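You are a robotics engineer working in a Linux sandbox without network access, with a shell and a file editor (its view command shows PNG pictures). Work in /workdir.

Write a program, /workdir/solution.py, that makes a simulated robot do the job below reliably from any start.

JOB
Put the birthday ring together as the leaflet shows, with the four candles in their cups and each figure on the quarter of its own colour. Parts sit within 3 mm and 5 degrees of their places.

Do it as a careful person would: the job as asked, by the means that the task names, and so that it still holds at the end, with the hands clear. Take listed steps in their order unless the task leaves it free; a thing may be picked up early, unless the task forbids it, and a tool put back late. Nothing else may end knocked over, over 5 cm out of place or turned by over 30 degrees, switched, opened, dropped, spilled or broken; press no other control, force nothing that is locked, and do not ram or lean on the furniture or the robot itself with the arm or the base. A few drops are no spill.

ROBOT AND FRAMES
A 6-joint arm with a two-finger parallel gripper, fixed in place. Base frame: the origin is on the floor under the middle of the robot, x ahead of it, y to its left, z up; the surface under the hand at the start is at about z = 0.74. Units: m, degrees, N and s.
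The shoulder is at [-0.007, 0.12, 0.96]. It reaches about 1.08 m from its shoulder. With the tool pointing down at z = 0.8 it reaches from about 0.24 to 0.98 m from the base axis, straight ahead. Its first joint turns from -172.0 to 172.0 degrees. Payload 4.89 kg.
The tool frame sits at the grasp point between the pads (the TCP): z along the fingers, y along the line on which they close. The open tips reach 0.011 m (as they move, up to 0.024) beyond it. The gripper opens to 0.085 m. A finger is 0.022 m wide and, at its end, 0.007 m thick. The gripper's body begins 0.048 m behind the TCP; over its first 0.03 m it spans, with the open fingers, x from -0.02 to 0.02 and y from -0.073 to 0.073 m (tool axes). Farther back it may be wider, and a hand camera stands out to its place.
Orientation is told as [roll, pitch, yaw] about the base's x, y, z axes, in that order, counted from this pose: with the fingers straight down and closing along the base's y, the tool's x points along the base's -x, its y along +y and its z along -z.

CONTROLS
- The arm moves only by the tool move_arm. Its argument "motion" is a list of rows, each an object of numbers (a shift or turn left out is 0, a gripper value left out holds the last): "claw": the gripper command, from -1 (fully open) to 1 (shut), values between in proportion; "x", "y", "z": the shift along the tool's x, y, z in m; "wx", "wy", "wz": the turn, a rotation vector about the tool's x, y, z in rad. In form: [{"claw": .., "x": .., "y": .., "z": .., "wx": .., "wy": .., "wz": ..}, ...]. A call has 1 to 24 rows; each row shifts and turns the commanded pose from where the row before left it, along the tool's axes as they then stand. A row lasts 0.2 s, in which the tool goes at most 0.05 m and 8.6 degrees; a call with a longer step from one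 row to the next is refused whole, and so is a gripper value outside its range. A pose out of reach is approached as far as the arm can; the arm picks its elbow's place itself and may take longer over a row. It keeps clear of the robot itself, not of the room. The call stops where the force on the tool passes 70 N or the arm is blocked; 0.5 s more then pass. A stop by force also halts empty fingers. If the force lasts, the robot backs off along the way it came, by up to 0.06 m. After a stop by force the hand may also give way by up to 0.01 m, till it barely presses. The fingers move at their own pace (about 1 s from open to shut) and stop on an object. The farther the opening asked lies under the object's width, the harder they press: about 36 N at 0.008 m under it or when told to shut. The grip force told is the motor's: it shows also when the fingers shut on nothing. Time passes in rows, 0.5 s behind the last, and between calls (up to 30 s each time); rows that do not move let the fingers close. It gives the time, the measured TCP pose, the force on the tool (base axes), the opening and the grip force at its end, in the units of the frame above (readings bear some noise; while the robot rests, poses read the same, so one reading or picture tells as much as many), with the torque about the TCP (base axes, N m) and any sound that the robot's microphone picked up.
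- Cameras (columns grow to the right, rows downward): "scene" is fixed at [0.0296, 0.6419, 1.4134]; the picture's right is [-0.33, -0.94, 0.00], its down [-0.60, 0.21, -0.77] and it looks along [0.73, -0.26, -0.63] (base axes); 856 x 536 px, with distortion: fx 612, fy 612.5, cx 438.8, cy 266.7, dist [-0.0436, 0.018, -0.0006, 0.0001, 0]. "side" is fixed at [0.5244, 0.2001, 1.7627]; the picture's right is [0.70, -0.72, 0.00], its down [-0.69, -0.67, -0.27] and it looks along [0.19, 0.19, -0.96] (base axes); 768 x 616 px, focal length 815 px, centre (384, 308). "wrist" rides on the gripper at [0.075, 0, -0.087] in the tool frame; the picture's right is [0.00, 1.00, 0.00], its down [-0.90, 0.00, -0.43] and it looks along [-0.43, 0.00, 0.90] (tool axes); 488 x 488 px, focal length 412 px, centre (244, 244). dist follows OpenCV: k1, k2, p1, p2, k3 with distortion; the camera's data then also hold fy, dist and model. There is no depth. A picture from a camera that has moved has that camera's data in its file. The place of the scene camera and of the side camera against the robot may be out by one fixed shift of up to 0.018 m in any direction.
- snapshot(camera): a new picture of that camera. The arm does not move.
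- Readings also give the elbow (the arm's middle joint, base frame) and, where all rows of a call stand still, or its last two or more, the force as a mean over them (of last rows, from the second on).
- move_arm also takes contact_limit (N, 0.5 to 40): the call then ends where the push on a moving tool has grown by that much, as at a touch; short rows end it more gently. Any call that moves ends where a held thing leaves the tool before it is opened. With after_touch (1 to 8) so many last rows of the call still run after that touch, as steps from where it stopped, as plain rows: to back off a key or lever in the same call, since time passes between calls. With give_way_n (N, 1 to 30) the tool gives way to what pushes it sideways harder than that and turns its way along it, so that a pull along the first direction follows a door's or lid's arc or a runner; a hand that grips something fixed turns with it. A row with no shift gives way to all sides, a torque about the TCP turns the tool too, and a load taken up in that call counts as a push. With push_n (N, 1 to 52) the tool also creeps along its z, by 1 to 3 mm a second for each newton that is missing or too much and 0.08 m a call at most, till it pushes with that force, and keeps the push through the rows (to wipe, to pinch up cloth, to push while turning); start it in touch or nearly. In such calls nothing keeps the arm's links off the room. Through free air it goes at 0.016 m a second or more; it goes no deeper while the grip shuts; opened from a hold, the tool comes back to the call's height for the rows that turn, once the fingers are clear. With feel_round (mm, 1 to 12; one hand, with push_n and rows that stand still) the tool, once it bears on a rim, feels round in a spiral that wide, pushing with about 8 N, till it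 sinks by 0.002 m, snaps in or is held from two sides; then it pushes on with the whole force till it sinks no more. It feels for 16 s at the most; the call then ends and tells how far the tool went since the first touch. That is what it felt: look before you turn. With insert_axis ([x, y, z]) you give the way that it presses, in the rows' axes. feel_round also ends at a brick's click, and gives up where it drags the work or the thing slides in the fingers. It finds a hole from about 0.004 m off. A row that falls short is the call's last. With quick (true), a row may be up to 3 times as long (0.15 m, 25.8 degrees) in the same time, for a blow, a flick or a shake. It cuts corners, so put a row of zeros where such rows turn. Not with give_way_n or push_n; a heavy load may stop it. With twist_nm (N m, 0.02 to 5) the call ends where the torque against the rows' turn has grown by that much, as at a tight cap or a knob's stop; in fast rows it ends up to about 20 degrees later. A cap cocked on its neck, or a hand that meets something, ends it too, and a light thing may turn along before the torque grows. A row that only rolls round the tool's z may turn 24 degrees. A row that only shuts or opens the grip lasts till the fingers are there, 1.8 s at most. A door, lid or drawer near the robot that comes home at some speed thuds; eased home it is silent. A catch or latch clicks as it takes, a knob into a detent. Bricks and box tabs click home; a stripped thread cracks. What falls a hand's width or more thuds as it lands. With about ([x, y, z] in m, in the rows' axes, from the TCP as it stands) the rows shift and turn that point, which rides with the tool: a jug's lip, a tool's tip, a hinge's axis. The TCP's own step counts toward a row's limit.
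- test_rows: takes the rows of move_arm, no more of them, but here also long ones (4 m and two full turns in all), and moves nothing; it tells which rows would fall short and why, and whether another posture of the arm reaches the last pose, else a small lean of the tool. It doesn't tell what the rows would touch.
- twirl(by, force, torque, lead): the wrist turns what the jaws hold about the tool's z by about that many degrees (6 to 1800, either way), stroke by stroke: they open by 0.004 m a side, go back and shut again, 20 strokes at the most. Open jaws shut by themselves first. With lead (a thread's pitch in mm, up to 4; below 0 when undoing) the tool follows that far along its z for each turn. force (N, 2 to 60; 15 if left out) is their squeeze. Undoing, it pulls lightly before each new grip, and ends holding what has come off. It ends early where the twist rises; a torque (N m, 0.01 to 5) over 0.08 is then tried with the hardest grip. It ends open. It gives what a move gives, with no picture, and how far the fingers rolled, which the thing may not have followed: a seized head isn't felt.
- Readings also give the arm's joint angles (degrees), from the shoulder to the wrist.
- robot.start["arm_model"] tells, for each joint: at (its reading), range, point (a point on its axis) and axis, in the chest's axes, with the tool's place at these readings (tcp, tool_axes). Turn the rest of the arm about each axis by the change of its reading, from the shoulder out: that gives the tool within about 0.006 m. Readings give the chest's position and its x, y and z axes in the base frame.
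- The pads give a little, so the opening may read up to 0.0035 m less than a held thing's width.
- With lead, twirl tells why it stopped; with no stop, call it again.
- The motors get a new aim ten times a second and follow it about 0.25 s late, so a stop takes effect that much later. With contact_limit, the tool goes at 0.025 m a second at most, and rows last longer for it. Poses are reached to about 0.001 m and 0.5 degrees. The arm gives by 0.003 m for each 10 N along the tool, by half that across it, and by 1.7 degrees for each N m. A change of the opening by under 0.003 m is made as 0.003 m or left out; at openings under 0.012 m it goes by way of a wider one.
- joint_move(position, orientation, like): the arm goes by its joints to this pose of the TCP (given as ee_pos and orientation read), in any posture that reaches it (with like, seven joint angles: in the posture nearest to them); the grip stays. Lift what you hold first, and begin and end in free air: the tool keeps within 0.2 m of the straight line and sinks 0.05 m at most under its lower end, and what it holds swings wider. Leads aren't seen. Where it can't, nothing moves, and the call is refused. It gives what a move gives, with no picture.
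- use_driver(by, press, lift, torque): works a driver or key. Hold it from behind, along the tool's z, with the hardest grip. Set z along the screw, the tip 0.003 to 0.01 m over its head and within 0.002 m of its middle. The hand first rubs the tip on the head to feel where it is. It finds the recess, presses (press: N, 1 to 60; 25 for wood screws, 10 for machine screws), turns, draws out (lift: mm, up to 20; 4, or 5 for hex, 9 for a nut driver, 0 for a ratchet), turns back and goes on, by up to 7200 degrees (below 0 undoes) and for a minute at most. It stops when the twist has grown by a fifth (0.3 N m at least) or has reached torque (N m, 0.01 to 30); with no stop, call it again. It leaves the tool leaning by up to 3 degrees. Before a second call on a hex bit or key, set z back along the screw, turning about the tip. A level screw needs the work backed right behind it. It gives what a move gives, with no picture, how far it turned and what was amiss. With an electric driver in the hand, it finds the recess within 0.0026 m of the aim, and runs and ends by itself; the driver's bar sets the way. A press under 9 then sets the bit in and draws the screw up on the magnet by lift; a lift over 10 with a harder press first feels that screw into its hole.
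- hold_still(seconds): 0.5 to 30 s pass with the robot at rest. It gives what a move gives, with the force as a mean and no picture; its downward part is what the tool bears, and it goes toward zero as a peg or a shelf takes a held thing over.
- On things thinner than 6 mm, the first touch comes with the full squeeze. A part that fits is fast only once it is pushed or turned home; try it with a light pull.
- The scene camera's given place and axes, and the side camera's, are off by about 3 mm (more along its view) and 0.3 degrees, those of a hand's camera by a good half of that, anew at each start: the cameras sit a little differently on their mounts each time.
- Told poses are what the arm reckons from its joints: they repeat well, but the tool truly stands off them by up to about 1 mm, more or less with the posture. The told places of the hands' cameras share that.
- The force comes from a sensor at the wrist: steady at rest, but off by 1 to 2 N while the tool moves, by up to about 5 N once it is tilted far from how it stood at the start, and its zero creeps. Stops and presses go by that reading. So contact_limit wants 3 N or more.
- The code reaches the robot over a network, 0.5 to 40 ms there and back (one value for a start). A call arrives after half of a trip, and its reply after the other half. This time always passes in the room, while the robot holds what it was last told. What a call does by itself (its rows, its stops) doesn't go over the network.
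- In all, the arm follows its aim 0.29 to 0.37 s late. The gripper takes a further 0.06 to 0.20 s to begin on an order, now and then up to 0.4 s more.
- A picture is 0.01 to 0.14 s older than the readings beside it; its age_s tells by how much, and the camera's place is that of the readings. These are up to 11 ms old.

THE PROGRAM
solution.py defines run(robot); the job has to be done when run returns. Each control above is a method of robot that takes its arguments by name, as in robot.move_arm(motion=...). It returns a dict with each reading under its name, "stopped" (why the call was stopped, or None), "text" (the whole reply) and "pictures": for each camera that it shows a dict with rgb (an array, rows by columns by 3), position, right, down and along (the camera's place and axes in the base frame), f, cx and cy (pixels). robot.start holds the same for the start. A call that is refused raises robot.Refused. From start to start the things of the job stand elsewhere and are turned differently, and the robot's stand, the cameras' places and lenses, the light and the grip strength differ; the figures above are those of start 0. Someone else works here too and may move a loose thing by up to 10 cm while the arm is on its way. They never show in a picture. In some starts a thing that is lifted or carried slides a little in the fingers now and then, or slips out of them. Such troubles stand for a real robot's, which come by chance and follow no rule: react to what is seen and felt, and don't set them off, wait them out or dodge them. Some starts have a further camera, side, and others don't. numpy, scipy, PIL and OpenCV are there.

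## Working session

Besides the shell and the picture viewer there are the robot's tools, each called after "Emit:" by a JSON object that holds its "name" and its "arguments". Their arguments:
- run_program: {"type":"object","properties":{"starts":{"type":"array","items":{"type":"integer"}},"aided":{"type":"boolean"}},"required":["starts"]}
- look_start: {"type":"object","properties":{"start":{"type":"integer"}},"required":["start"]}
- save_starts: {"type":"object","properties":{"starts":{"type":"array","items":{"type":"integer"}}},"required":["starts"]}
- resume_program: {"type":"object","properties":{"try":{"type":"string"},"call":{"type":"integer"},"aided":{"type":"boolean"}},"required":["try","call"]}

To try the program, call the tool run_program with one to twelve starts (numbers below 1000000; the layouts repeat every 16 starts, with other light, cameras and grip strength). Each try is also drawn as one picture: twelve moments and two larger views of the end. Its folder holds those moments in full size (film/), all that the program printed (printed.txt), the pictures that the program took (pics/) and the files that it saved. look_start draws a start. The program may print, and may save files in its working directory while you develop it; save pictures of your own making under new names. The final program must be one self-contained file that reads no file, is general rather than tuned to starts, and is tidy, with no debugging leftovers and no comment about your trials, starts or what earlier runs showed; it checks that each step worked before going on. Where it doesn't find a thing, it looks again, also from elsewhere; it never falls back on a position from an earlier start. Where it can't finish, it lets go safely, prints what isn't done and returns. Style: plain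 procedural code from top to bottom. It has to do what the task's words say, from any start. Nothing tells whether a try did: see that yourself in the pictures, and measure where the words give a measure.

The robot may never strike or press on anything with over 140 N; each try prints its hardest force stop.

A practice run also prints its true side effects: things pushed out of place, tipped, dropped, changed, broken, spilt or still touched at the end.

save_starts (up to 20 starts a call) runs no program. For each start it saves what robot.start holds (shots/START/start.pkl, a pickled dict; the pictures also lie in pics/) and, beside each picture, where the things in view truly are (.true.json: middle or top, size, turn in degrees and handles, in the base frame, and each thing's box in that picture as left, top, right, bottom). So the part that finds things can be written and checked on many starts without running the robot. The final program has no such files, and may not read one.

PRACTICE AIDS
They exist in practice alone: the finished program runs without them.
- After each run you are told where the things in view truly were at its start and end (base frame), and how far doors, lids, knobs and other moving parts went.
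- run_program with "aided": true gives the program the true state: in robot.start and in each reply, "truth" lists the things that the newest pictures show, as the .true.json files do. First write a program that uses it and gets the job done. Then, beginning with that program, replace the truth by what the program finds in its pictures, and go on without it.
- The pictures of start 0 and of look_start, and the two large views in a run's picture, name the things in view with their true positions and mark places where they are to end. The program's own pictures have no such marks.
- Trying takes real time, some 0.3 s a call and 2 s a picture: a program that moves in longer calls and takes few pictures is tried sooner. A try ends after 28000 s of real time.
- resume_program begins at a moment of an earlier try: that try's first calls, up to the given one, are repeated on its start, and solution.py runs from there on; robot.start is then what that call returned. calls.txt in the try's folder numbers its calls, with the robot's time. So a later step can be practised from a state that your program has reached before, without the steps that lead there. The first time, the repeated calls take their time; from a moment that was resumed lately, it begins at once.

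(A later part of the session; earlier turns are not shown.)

View /workdir/v/a.png

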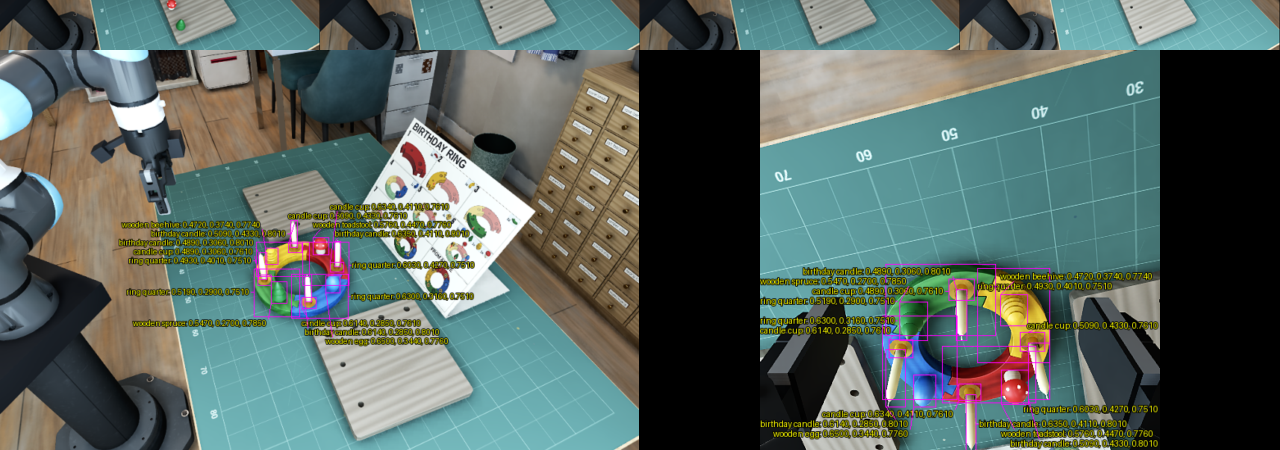

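Emit:
{"name": "run_program", "arguments": {"starts": [200,203,210,206,207,208], "aided": true}}

```text
start 200: the program ran to its end; ended at 858 s after 470 calls; force stops 0; side effects: none; picture: runs/020_start200/film.png
truly, at the start (base frame, m): ring quarter middle [0.739, 0.412, 0.751], turned -42.0 degrees; candle cup middle [0.461, 0.443, 0.758], turned -45.0 degrees; birthday candle middle [0.727, 0.179, 0.794], turned -43.0 degrees; wooden toadstool middle [0.651, 0.028, 0.755], turned 86.0 degrees; ring quarter middle [0.432, 0.594, 0.77], turned -45.0 degrees; candle cup middle [0.506, 0.488, 0.758], turned -45.0 degrees; birthday candle middle [0.77, 0.226, 0.794], turned -43.0 degrees; wooden beehive middle [0.342, 0.568, 0.771], turned -45.0 degrees; ring quarter middle [0.912, 0.191, 0.77], turned -43.0 degrees; candle cup middle [0.552, 0.533, 0.758], turned -45.0 degrees; birthday candle middle [0.813, 0.273, 0.794], turned -43.0 degrees; wooden spruce middle [0.853, 0.068, 0.782], turned -43.0 degrees; ring quarter middle [0.495, 0.658, 0.77], turned -45.0 degrees; candle cup middle [0.597, 0.578, 0.758], turned -45.0 degrees; birthday candle middle [0.857, 0.32, 0.794], turned -43.0 degrees; wooden egg middle [0.402, 0.508, 0.772], turned -45.0 degrees
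truly, at the end (base frame, m): ring quarter middle [0.604, 0.34, 0.751], turned -48.0 degrees; candle cup middle [0.575, 0.2, 0.761], turned 20.0 degrees; birthday candle middle [0.629, 0.316, 0.801], turned -38.0 degrees; wooden toadstool middle [0.583, 0.367, 0.776], turned -104.0 degrees; ring quarter middle [0.489, 0.346, 0.751], turned 42.0 degrees; candle cup middle [0.458, 0.254, 0.761], turned -70.0 degrees; birthday candle middle [0.512, 0.371, 0.801], turned -128.0 degrees; wooden beehive middle [0.462, 0.325, 0.774], turned -129.0 degrees; ring quarter middle [0.484, 0.231, 0.751], turned 132.0 degrees; candle cup middle [0.513, 0.371, 0.761], turned -160.0 degrees; birthday candle middle [0.458, 0.254, 0.801], turned -37.0 degrees; wooden spruce middle [0.505, 0.204, 0.785], turned 22.0 degrees; ring quarter middle [0.598, 0.226, 0.751], turned -138.0 degrees; candle cup middle [0.629, 0.316, 0.761], turned -71.0 degrees; birthday candle middle [0.574, 0.2, 0.801], turned 52.0 degrees; wooden egg middle [0.626, 0.247, 0.776], turned 64.0 degrees
DROP ('quarter', 'red') 7 10
Trouble: the red quarter slipped out of the fingers.
DROP ('quarter', 'green') 24 33
Trouble: the green quarter slipped out of the fingers.
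SHIFT ('beehive', 'yellow') [ 0.004 -0.03   0.   ]
Trouble: the ring has moved.
The ring is finished.

start 203: the program ran to its end; ended at 1020 s after 576 calls; force stops 0; side effects: none; picture: runs/020_start203/film.png
truly, at the start (base frame, m): ring quarter middle [0.693, 0.532, 0.751], turned -54.0 degrees; candle cup middle [0.457, 0.512, 0.758], turned -42.0 degrees; birthday candle middle [0.721, 0.247, 0.794], turned -48.0 degrees; wooden toadstool middle [0.777, 0.193, 0.773], turned -48.0 degrees; ring quarter middle [0.419, 0.662, 0.77], turned -42.0 degrees; candle cup middle [0.5, 0.56, 0.758], turned -42.0 degrees; birthday candle middle [0.768, 0.291, 0.794], turned -48.0 degrees; wooden beehive middle [0.331, 0.631, 0.771], turned -42.0 degrees; ring quarter middle [0.907, 0.244, 0.77], turned -48.0 degrees; candle cup middle [0.542, 0.608, 0.758], turned -42.0 degrees; birthday candle middle [0.816, 0.334, 0.794], turned -48.0 degrees; wooden spruce middle [0.837, 0.126, 0.782], turned -48.0 degrees; ring quarter middle [0.479, 0.729, 0.77], turned -42.0 degrees; candle cup middle [0.632, 0.662, 0.754], turned -142.0 degrees; birthday candle middle [0.863, 0.377, 0.794], turned -48.0 degrees; wooden egg middle [0.394, 0.574, 0.772], turned -42.0 degrees
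truly, at the end (base frame, m): ring quarter middle [0.583, 0.361, 0.751], turned -53.0 degrees; candle cup middle [0.541, 0.225, 0.761], turned 17.0 degrees; birthday candle middle [0.606, 0.335, 0.801], turned -48.0 degrees; wooden toadstool middle [0.565, 0.391, 0.776], turned 177.0 degrees; ring quarter middle [0.47, 0.378, 0.751], turned 37.0 degrees; candle cup middle [0.496, 0.401, 0.761], turned -163.0 degrees; birthday candle middle [0.496, 0.401, 0.801], turned -141.0 degrees; wooden beehive middle [0.44, 0.359, 0.774], turned -133.0 degrees; ring quarter middle [0.453, 0.264, 0.751], turned 127.0 degrees; candle cup middle [0.43, 0.29, 0.761], turned -67.0 degrees; birthday candle middle [0.541, 0.225, 0.801], turned 42.0 degrees; wooden spruce middle [0.472, 0.235, 0.785], turned -3.0 degrees; ring quarter middle [0.567, 0.247, 0.751], turned -143.0 degrees; candle cup middle [0.606, 0.335, 0.761], turned -174.0 degrees; birthday candle middle [0.43, 0.29, 0.801], turned -63.0 degrees; wooden egg middle [0.596, 0.266, 0.776], turned 47.0 degrees
DROP ('quarter', 'yellow') 2 18
Trouble: the yellow quarter slipped out of the fingers.
DROP ('quarter', 'green') 5 34
Trouble: the green quarter slipped out of the fingers.
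Trouble: the blue quarter slipped out of the fingers.
SHIFT ('candle', 'green') [ 0.004 -0.028  0.   ]
Trouble: the ring has moved.
The ring is finished.

start 210: the program ran to its end; ended at 817 s after 452 calls; force stops 0; side effects: none; picture: runs/020_start210/film.png
truly, at the start (base frame, m): ring quarter middle [0.609, 0.462, 0.751], turned -67.0 degrees; candle cup middle [0.39, 0.443, 0.758], turned -45.0 degrees; birthday candle middle [0.639, 0.187, 0.794], turned -45.0 degrees; wooden toadstool middle [0.697, 0.134, 0.773], turned -45.0 degrees; ring quarter middle [0.361, 0.594, 0.77], turned -45.0 degrees; candle cup middle [0.436, 0.488, 0.758], turned -45.0 degrees; birthday candle middle [0.685, 0.232, 0.794], turned -45.0 degrees; wooden beehive middle [0.271, 0.568, 0.771], turned -45.0 degrees; ring quarter middle [0.825, 0.19, 0.77], turned -45.0 degrees; candle cup middle [0.481, 0.533, 0.758], turned -45.0 degrees; birthday candle middle [0.73, 0.277, 0.794], turned -45.0 degrees; wooden spruce middle [0.571, 0.132, 0.777], turned -89.0 degrees; ring quarter middle [0.425, 0.658, 0.77], turned -45.0 degrees; candle cup middle [0.526, 0.578, 0.758], turned -45.0 degrees; birthday candle middle [0.776, 0.321, 0.794], turned -45.0 degrees; wooden egg middle [0.331, 0.508, 0.772], turned -45.0 degrees
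truly, at the end (base frame, m): ring quarter middle [0.638, 0.408, 0.751], turned -76.0 degrees; candle cup middle [0.545, 0.3, 0.761], turned -9.0 degrees; birthday candle middle [0.648, 0.375, 0.801], turned 111.0 degrees; wooden toadstool middle [0.632, 0.441, 0.776], turned -24.0 degrees; ring quarter middle [0.539, 0.468, 0.751], turned 13.0 degrees; candle cup middle [0.47, 0.403, 0.761], turned -99.0 degrees; birthday candle middle [0.573, 0.478, 0.801], turned -160.0 degrees; wooden beehive middle [0.505, 0.462, 0.774], turned -159.0 degrees; ring quarter middle [0.48, 0.37, 0.751], turned 104.0 degrees; candle cup middle [0.573, 0.478, 0.761], turned 171.0 degrees; birthday candle middle [0.469, 0.403, 0.801], turned -70.0 degrees; wooden spruce middle [0.485, 0.336, 0.785], turned -68.0 degrees; ring quarter middle [0.578, 0.31, 0.751], turned -167.0 degrees; candle cup middle [0.648, 0.375, 0.761], turned 81.0 degrees; birthday candle middle [0.545, 0.3, 0.801], turned 6.0 degrees; wooden egg middle [0.611, 0.315, 0.776], turned 22.0 degrees
DROP ('quarter', 'red') 6 8
Trouble: the red quarter slipped out of the fingers.
DROP ('quarter', 'green') 21 29
Trouble: the green quarter slipped out of the fingers.
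SHIFT ('candle', 'green') [-0.034 -0.023  0.   ]
Trouble: the ring has moved.
The ring is finished.

start 206: the program ran to its end; ended at 1391 s after 754 calls; force stops 0; side effects: none; picture: runs/020_start206/film.png
truly, at the start (base frame, m): ring quarter middle [0.783, 0.48, 0.751], turned -71.0 degrees; candle cup middle [0.524, 0.517, 0.758], turned -43.0 degrees; birthday candle middle [0.794, 0.256, 0.794], turned -44.0 degrees; wooden toadstool middle [0.706, 0.098, 0.755], turned 141.0 degrees; ring quarter middle [0.49, 0.668, 0.77], turned -43.0 degrees; candle cup middle [0.568, 0.564, 0.758], turned -43.0 degrees; birthday candle middle [0.838, 0.302, 0.794], turned -44.0 degrees; wooden beehive middle [0.4, 0.638, 0.771], turned -43.0 degrees; ring quarter middle [0.98, 0.264, 0.77], turned -44.0 degrees; candle cup middle [0.611, 0.61, 0.758], turned -43.0 degrees; birthday candle middle [0.882, 0.348, 0.794], turned -44.0 degrees; wooden spruce middle [0.918, 0.142, 0.782], turned -44.0 degrees; ring quarter middle [0.551, 0.733, 0.77], turned -43.0 degrees; candle cup middle [0.655, 0.657, 0.758], turned -43.0 degrees; birthday candle middle [0.927, 0.394, 0.794], turned -44.0 degrees; wooden egg middle [0.462, 0.58, 0.772], turned -43.0 degrees
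truly, at the end (base frame, m): ring quarter middle [0.628, 0.326, 0.751], turned -83.0 degrees; candle cup middle [0.523, 0.231, 0.761], turned -14.0 degrees; birthday candle middle [0.523, 0.231, 0.801], turned -78.0 degrees; wooden toadstool middle [0.626, 0.36, 0.776], turned 113.0 degrees; ring quarter middle [0.538, 0.398, 0.751], turned 6.0 degrees; candle cup middle [0.572, 0.404, 0.761], turned 166.0 degrees; birthday candle middle [0.635, 0.292, 0.801], turned 81.0 degrees; wooden beehive middle [0.504, 0.397, 0.774], turned -165.0 degrees; ring quarter middle [0.467, 0.309, 0.751], turned 96.0 degrees; candle cup middle [0.634, 0.292, 0.761], turned 76.0 degrees; birthday candle middle [0.573, 0.404, 0.801], turned 170.0 degrees; wooden spruce middle [0.468, 0.275, 0.785], turned -46.0 degrees; ring quarter middle [0.556, 0.237, 0.751], turned -174.0 degrees; candle cup middle [0.46, 0.343, 0.761], turned -105.0 degrees; birthday candle middle [0.459, 0.343, 0.801], turned -115.0 degrees; wooden egg middle [0.591, 0.238, 0.776], turned 31.0 degrees
DROP ('quarter', 'red') 8 11
Trouble: the red quarter slipped out of the fingers.
SHIFT ('quarter', 'yellow') [0.017 0.019 0.   ]
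Trouble: the ring has moved.
DROP ('quarter', 'green') 11 38
Trouble: the green quarter slipped out of the fingers.
Trouble: the ring has moved.
Trouble: the candle is not between the fingers.
Trouble: the candle is not between the fingers.
The ring is finished.

start 207: the program ran to its end; ended at 985 s after 521 calls; force stops 0; side effects: none; picture: runs/020_start207/film.png
truly, at the start (base frame, m): ring quarter middle [0.713, 0.456, 0.751], turned -32.0 degrees; candle cup middle [0.427, 0.477, 0.758], turned -43.0 degrees; birthday candle middle [0.686, 0.223, 0.794], turned -47.0 degrees; wooden toadstool middle [0.742, 0.169, 0.773], turned -47.0 degrees; ring quarter middle [0.393, 0.628, 0.77], turned -43.0 degrees; candle cup middle [0.471, 0.524, 0.758], turned -43.0 degrees; birthday candle middle [0.733, 0.267, 0.794], turned -47.0 degrees; wooden beehive middle [0.303, 0.598, 0.771], turned -43.0 degrees; ring quarter middle [0.872, 0.221, 0.77], turned -47.0 degrees; candle cup middle [0.514, 0.571, 0.758], turned -43.0 degrees; birthday candle middle [0.78, 0.311, 0.794], turned -47.0 degrees; wooden spruce middle [0.803, 0.103, 0.782], turned -47.0 degrees; ring quarter middle [0.454, 0.693, 0.77], turned -43.0 degrees; candle cup middle [0.558, 0.617, 0.758], turned -43.0 degrees; birthday candle middle [0.827, 0.354, 0.794], turned -47.0 degrees; wooden egg middle [0.366, 0.54, 0.772], turned -43.0 degrees
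truly, at the end (base frame, m): ring quarter middle [0.603, 0.426, 0.751], turned -32.0 degrees; candle cup middle [0.614, 0.284, 0.761], turned 38.0 degrees; birthday candle middle [0.633, 0.41, 0.801], turned -26.0 degrees; wooden toadstool middle [0.575, 0.447, 0.776], turned -160.0 degrees; ring quarter middle [0.492, 0.399, 0.751], turned 59.0 degrees; candle cup middle [0.488, 0.303, 0.761], turned -51.0 degrees; birthday candle middle [0.506, 0.43, 0.801], turned -115.0 degrees; wooden beehive middle [0.471, 0.371, 0.774], turned -112.0 degrees; ring quarter middle [0.519, 0.287, 0.751], turned 149.0 degrees; candle cup middle [0.507, 0.43, 0.761], turned -142.0 degrees; birthday candle middle [0.488, 0.303, 0.801], turned -24.0 degrees; wooden spruce middle [0.548, 0.267, 0.785], turned 34.0 degrees; ring quarter middle [0.63, 0.315, 0.751], turned -121.0 degrees; candle cup middle [0.633, 0.41, 0.761], turned -52.0 degrees; birthday candle middle [0.615, 0.284, 0.801], turned 50.0 degrees; wooden egg middle [0.65, 0.343, 0.776], turned 69.0 degrees
DROP ('quarter', 'yellow') 3 20
Trouble: the yellow quarter slipped out of the fingers.
Trouble: the yellow quarter is not where it was.
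Trouble: the yellow quarter is not where it was.
Trouble: the yellow quarter was not free for the fingers.
Trouble: the yellow quarter was not free for the fingers.
DROP ('quarter', 'blue') 5 17
Trouble: the blue quarter slipped out of the fingers.
SHIFT ('candle', 'green') [-0.004 -0.053  0.   ]
Trouble: the ring has moved.
The ring is finished.

start 208: the program ran to its end; ended at 561 s after 282 calls; force stops 0; side effects: none; picture: runs/020_start208/film.png
truly, at the start (base frame, m): ring quarter middle [0.822, 0.441, 0.751], turned -49.0 degrees; candle cup middle [0.567, 0.478, 0.758], turned -45.0 degrees; birthday candle middle [0.801, 0.234, 0.794], turned -46.0 degrees; wooden toadstool middle [0.858, 0.181, 0.773], turned -46.0 degrees; ring quarter middle [0.538, 0.63, 0.77], turned -45.0 degrees; candle cup middle [0.612, 0.523, 0.758], turned -45.0 degrees; birthday candle middle [0.847, 0.279, 0.794], turned -46.0 degrees; wooden beehive middle [0.448, 0.603, 0.771], turned -45.0 degrees; ring quarter middle [0.987, 0.236, 0.77], turned -46.0 degrees; candle cup middle [0.658, 0.569, 0.758], turned -45.0 degrees; birthday candle middle [0.893, 0.323, 0.794], turned -46.0 degrees; wooden spruce middle [0.781, 0.127, 0.777], turned -31.0 degrees; ring quarter middle [0.601, 0.693, 0.77], turned -45.0 degrees; candle cup middle [0.703, 0.614, 0.758], turned -45.0 degrees; birthday candle middle [0.938, 0.368, 0.794], turned -46.0 degrees; wooden egg middle [0.508, 0.543, 0.772], turned -45.0 degrees
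truly, at the end (base frame, m): ring quarter middle [0.677, 0.35, 0.751], turned -58.0 degrees; candle cup middle [0.567, 0.478, 0.758], turned -45.0 degrees; birthday candle middle [0.801, 0.234, 0.794], turned -46.0 degrees; wooden toadstool middle [0.858, 0.181, 0.773], turned -46.0 degrees; ring quarter middle [0.328, 0.504, 0.751], turned 48.0 degrees; candle cup middle [0.612, 0.523, 0.758], turned -45.0 degrees; birthday candle middle [0.847, 0.279, 0.794], turned -46.0 degrees; wooden beehive middle [0.448, 0.603, 0.771], turned -45.0 degrees; ring quarter middle [0.987, 0.236, 0.77], turned -46.0 degrees; candle cup middle [0.658, 0.569, 0.758], turned -45.0 degrees; birthday candle middle [0.893, 0.323, 0.794], turned -46.0 degrees; wooden spruce middle [0.781, 0.127, 0.777], turned -31.0 degrees; ring quarter middle [0.601, 0.693, 0.77], turned -45.0 degrees; candle cup middle [0.703, 0.614, 0.758], turned -45.0 degrees; birthday candle middle [0.938, 0.368, 0.794], turned -46.0 degrees; wooden egg middle [0.508, 0.543, 0.772], turned -45.0 degrees
DROP ('quarter', 'yellow') 13 18
Trouble: the yellow quarter slipped out of the fingers.
Trouble: the yellow quarter did not go home.
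Trouble: the yellow quarter is not seen in the fingers.
Trouble: the yellow quarter is not seen in the fingers.
Trouble: the yellow quarter is not seen in the fingers.
Trouble: the yellow quarter did not go home.
Trouble: the yellow quarter is not seen in the fingers.
Trouble: the yellow quarter did not go home.
Trouble: the ring has moved.
Trouble: the yellow quarter is not between the fingers.
Trouble: the yellow quarter did not go home.
Trouble: the yellow quarter did not go home.
Not done: the yellow quarter, the green quarter, the blue quarter, the cup on the red quarter, the cup on the yellow quarter, the cup on the green quarter, the cup on the blue quarter, the toadstool on the red quarter, the beehive on the yellow quarter, the spruce on the green quarter, the egg on the blue quarter, the candle on the red quarter, the candle on the yellow quarter, the candle on the green quarter, the candle on the blue quarter.
```

```bash
cd /workdir && wc -l src/* && ls runs | tail -30
```

```text
  124 src/a_head.py
  145 src/b_shapes.py
  240 src/c_vision.py
  335 src/d_find.py
  247 src/e_move.py
  172 src/f_plan.py
  218 src/g_look.py
  133 src/h_ring.py
  359 src/i_job.py
 1973 total
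017_start13
017_start25
017_start3
017_start5
017_start6
017_start9
018_start200
018_start201
018_start202
018_start203
018_start204
018_start205
018_start206
018_start207
018_start208
018_start209
018_start210
018_start211
019_start200
019_start201
019_start203
019_start204
019_start205
019_start210
020_start200
020_start203
020_start206
020_start207
020_start208
020_start210
```

```bash
cd /workdir && cat src/a_head.py src/h_ring.py
```

```text
"""Puts the birthday ring together: four quarters, four cups, four figures, four candles.

Every part is found and measured with the hand camera by fitting its known outline to the
edges in the pictures. A part is measured again in the fingers before it is set in, it is
set in by feel, and its seat is checked in a new picture afterwards.
"""
import math

import cv2
import numpy as np
from scipy import ndimage
from scipy.spatial.transform import Rotation

MM = 0.001
UP = np.array([0.0, 0.0, 1.0])

# The hand: tool axes with the fingers straight down, and the hand camera in the tool frame.
TOOL_DOWN = np.diag([-1.0, 1.0, -1.0])
CAMERA_AT = np.array([0.075, 0.0, -0.087])
CAMERA_ALONG = np.array([-0.4303, 0.0, 0.9027])
FULL_OPENING = 0.085

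# A quarter, in its own frame: origin in the middle of the ring, at the underside.
RING_INNER, RING_MIDDLE, RING_OUTER, RING_HEIGHT = 0.065, 0.090, 0.115, 0.022
CUP_HOLE_ANGLE, FIGURE_HOLE_ANGLE = 67.5, 112.5
CUP_HOLE_RADIUS, FIGURE_HOLE_RADIUS = 0.0092, 0.00545
EDGE_BEVEL, HOLE_BEVEL, CUP_BORE = 0.0011, 0.0006, 0.0075
TAIL = (6.85, 10.8, 12.95, 0.22)
SOCKET = (7.87, 11.6, 13.35, 0.22)
BOARD_HEIGHT, BOARD_HALF = 0.019, 0.127
LEAFLET_HALF, LEAFLET_SLOPE, LEAFLET_HEIGHT = 0.212, 1.8, 0.27
RING_ORDER = ("red", "yellow", "green", "blue")

# Turned parts: (radius, height) in mm from foot to top; height 0 is where the part is seated.
FIGURE_PEG = [(0, -14), (4.0, -14), (5.0, -13), (5.0, 0)]
PROFILES = {
    "cup": [(0, -14), (7.6, -14), (8.5, -13), (8.5, 0), (16, 0), (16.6, 1.6), (8.4, 1.5), (8.4, 11.9), (0, 11.9)],
    "egg": FIGURE_PEG + [(11.4, 0), (10.8, 2.1), (14.3, 8.2), (16.2, 17), (15.25, 26.2), (11.55, 34), (6.3, 40.4),
                         (0, 41.2)],
    "beehive": FIGURE_PEG + [(15.9, 0), (16.45, 4.1), (14.7, 6), (16.75, 9.6), (14.2, 13), (15.8, 17.4), (12.2, 20),
                             (13.9, 24.4), (9.8, 27), (10.2, 32.1), (4.6, 36.7), (0, 37.2)],
    "spruce": FIGURE_PEG + [(12.2, 0), (11.7, 5), (18.3, 10), (10.9, 24.3), (14.8, 27.3), (7.2, 40.6),
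                            (10.3, 42.9), (0, 61.2)],
    "toadstool": FIGURE_PEG + [(12.2, 0), (8.5, 24.5), (19, 24.5), (17.9, 31.5), (12.4, 38.9), (5.4, 42.1),
                               (0, 42.6)],
    "candle": [(0, -15), (5.6, -15), (6.3, -14), (6.2, 73), (5.4, 77), (1.7, 84.5), (0, 85)],
}
COLOUR_OF = {"cup": "yellow", "egg": "blue", "beehive": "yellow", "spruce": "green", "toadstool": "red",
             "candle": "cream"}
FIGURE_OF = {"red": "toadstool", "yellow": "beehive", "green": "spruce", "blue": "egg"}

# Colours: hue and its spread, then where saturation and brightness begin to count and count fully.
COLOURS = {
    "red": (359, 9, (0.22, 0.36), (0.06, 0.12)),
    "yellow": (46, 13, (0.34, 0.48), (0.08, 0.16)),
    "green": (128, 18, (0.18, 0.30), (0.04, 0.09)),
    "blue": (217, 14, (0.28, 0.42), (0.06, 0.12)),
    "cream": (56, 10, (0.09, 0.17), (0.25, 0.40)),
    "mat": (175, 15, (0.12, 0.22), (0.06, 0.12)),
    "white": (0, 180, (0.16, 0.09), (0.50, 0.65)),
}
MAT_TINT = np.array([0.63, 1.0, 0.965])


# ---------------------------------------------------------------- small geometry

def unit(v):
    return v / np.maximum(np.linalg.norm(v, axis=-1, keepdims=True), 1e-12)


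def turn(vector):
    """Rotation matrix of a rotation vector in radians."""
    return cv2.Rodrigues(np.asarray(vector, float))[0]


def turn_vector(matrix):
    return Rotation.from_matrix(matrix).as_rotvec()


def about_z(degrees):
    return turn(UP * math.radians(degrees))


def heading(degrees):
    return np.array([math.cos(math.radians(degrees)), math.sin(math.radians(degrees)), 0.0])


def bearing(v):
    return math.degrees(math.atan2(v[1], v[0]))


def wrapped(degrees):
    return (degrees + 180.0) % 360.0 - 180.0


def swing(a, b):
    """The shortest rotation that takes direction a to direction b."""
    axis = np.cross(a, b)
    size = np.linalg.norm(axis)
    if size < 1e-9:
        return np.eye(3) if a @ b > 0 else turn(math.pi * unit(np.cross(a, [0.8, 0.6, 0.1])))
    return turn(axis / size * math.atan2(size, a @ b))


def tilt_of(matrix):
    return math.degrees(math.acos(np.clip(matrix[2, 2], -1, 1)))


def level_distance(a, b):
    return math.hypot(a[0] - b[0], a[1] - b[1])


def ramp(x, zero, one):
    return np.clip((x - zero) / (one - zero), 0.0, 1.0)


def box_corners(xs, ys, zs):
    return np.array([(x, y, z) for x in xs for y in ys for z in zs])


def tip_reach(opening):
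    """How far the finger tips stand beyond the TCP at this opening."""
    return math.sqrt(0.057 ** 2 - (min(opening, FULL_OPENING) / 2 - 0.005) ** 2) - 0.0325



# ---------------------------------------------------------------- the ring and the steps of the leaflet

STEPS = ([("quarter", colour) for colour in RING_ORDER] + [("cup", colour) for colour in RING_ORDER]
         + [(FIGURE_OF[colour], colour) for colour in RING_ORDER] + [("candle", colour) for colour in RING_ORDER])
CANDLE_SEAT, CUP_RIM = 0.004, 0.012


def step_name(step):
    return "the %s quarter" % step[1] if step[0] == "quarter" else "the %s on the %s quarter" % step


def suits(part, step):
    return part["kind"] == step[0] and (step[0] != "quarter" or part["colour"] == step[1])


def placed(step):
    """The part with which this step is done, or None."""
    return next((part for part in world["parts"] if part.get("step") == step), None)


def quarter_seat(colour):
    """Where a quarter belongs: the first on the site, the others with the socket on the tail before it."""
    index = RING_ORDER.index(colour)
    if index == 0:
        return world["site"]
    first, before = placed(STEPS[0]), placed(STEPS[index - 1])
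    if first is None or before is None:
        return None
    socket = to_base(before, RING_MIDDLE * heading(135))
    tail = to_base(first, RING_MIDDLE * heading(135 + 90 * index))
    R = about_z(bearing(socket - tail))
    p = (socket + tail) / 2 - R @ SHAPES["quarter"]["foot"] if index == 3 else socket - R @ (RING_MIDDLE * heading(45))
    return dict(p=np.append(p[:2], world["table"]), R=R)


def seat_for(step):
    """The pose in which a step leaves its part, or None while what it goes into is not there."""
    kind, colour = step
    if kind == "quarter":
        return quarter_seat(colour)
    below = placed(("cup" if kind == "candle" else "quarter", colour))
    if below is None:
        return None
    if kind == "candle":
        return dict(p=below["p"] + CANDLE_SEAT * UP, R=np.eye(3))
    hole = heading(CUP_HOLE_ANGLE if kind == "cup" else FIGURE_HOLE_ANGLE)
    return dict(p=to_base(below, RING_MIDDLE * hole + RING_HEIGHT * UP), R=np.eye(3))


def sits_in(part, seat):
    if part["kind"] == "quarter":
        return (np.linalg.norm(middle_of(part) - to_base(seat, SHAPES["quarter"]["middle"])) < 0.0028
                and np.linalg.norm(turn_vector(part["R"].T @ seat["R"])) < math.radians(3))
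    return np.linalg.norm(part["p"] - seat["p"]) < 0.0026 and tilt_of(part["R"]) < 4.5


def review():
    """Notes of every part which step it fulfils, if any."""
    red = quarter_of("red")
    if red is not None and red is not world["held"] and world["site"] is not None and lies_flat(red):
        joined = any(other["kind"] == "quarter" and level_distance(other["p"], red["p"]) < 0.004
                     for other in others_than(red))
        if joined or level_distance(red["p"], world["site"]["p"]) < 0.02:
            world["site"] = dict(p=red["p"], R=red["R"])
    for part in world["parts"]:
        part["step"] = None
    for step in STEPS:
        seat = seat_for(step)
        for part in standing_parts():
            if seat is not None and suits(part, step) and not part.get("lost") and sits_in(part, seat):
                part["step"] = step


def lies_flat(quarter):
    return tilt_of(quarter["R"]) < 1.5 and abs(quarter["p"][2] - world["table"]) < 0.002


def follow_ring(views):
    """Measures the ring again, as one piece and then quarter by quarter, and moves what it carries along."""
    quarters = [placed(step) for step in STEPS[:4] if placed(step) is not None]
    if not quarters:
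        return
    trials, others = [dict(quarter) for quarter in quarters], others_than(*quarters)
    share = fit_part(trials[0], views, [4, 4, 0, 0, 0, 2], others, (14, 10, 7, 5, 3, 2), joined=trials[1:])
    log("  ring share %.2f seen %d" % (share, trials[0]["seen"]), [((middle_of(t) - middle_of(q))[:2] * 1000).round(1).tolist() for t, q in zip(trials, quarters)])  # DEV
    if trials[0]["seen"] < 30:
        return
    if share < 0.4:
        quarters[0]["lost"] = True
        raise Trouble("the ring has moved")
    for quarter, trial in zip(quarters, trials):
        hiding = others + [other for other in trials if other is not trial]
        if sum(len(visible_contour(view, trial, hiding)[0]) for view in views) > 160:
            fit_part(trial, views, [1.2, 1.2, 0, 0, 0, 0.8], hiding, (8, 5, 3, 2, 2))
        else:
            fit_part(trial, views, [0.4, 0.4, 0, 0, 0, 0.3], hiding, (3, 2, 2))
        riders = [part for part in world["parts"] if part.get("step") and part["step"][1] == quarter["colour"]]
        move_along(riders, quarter, trial)
    log("   ", [truth_error(q)[9:] for q in quarters])  # DEV


def seen_in_seat(part, seat, views):
    """Whether the views show the part sitting home in this seat; if so, that is where it is taken to be."""
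    trial = dict(part, p=seat["p"], R=seat["R"], sunk=part["kind"] != "quarter")
    if not views:
        return False
    level = dict(trial)
    freedom = [2, 2, 3, 1.5, 1.5, 2] if part["kind"] == "quarter" else [0.5, 0.5, 4, 3, 3, 0]
    share = fit_part(trial, views, freedom, others_than(part), (10, 7, 5, 3, 2, 2))
    log("  seat", pose_text(trial), "share %.2f seen %d" % (share, trial["seen"]), ((trial["p"] - seat["p"]) * 1000).round(2), truth_error(trial))  # DEV
    if share < 0.5 or not sits_in(trial, seat):
        return False
    freedom = [2, 2, 0, 0, 0, 2] if part["kind"] == "quarter" else [0.4, 0.4, 0, 0, 0, 0]
    fit_part(level, views, freedom, others_than(part), (8, 5, 3, 2, 2))
    part.update(level)
    return True


def inspect_ring(robot):
    """Looks at the finished ring from all round; says whether every part sits home."""
    views = []
    for angle in (-135, -45, 45, 135):
        centre = placed(STEPS[0])["p"]
        views += look_round(robot, centre + 0.04 * heading(bearing(centre) + angle) + 0.03 * UP, ((angle, 0),), 0.3)
    follow_ring(views)
    review()
    for step in STEPS:
        part = placed(step)
        if part is not None and step != STEPS[0] and not seen_in_seat(part, seat_for(step), nearest_views(views, part)):
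            raise lose(part, "does not sit home")
    return all(placed(step) is not None for step in STEPS)
```

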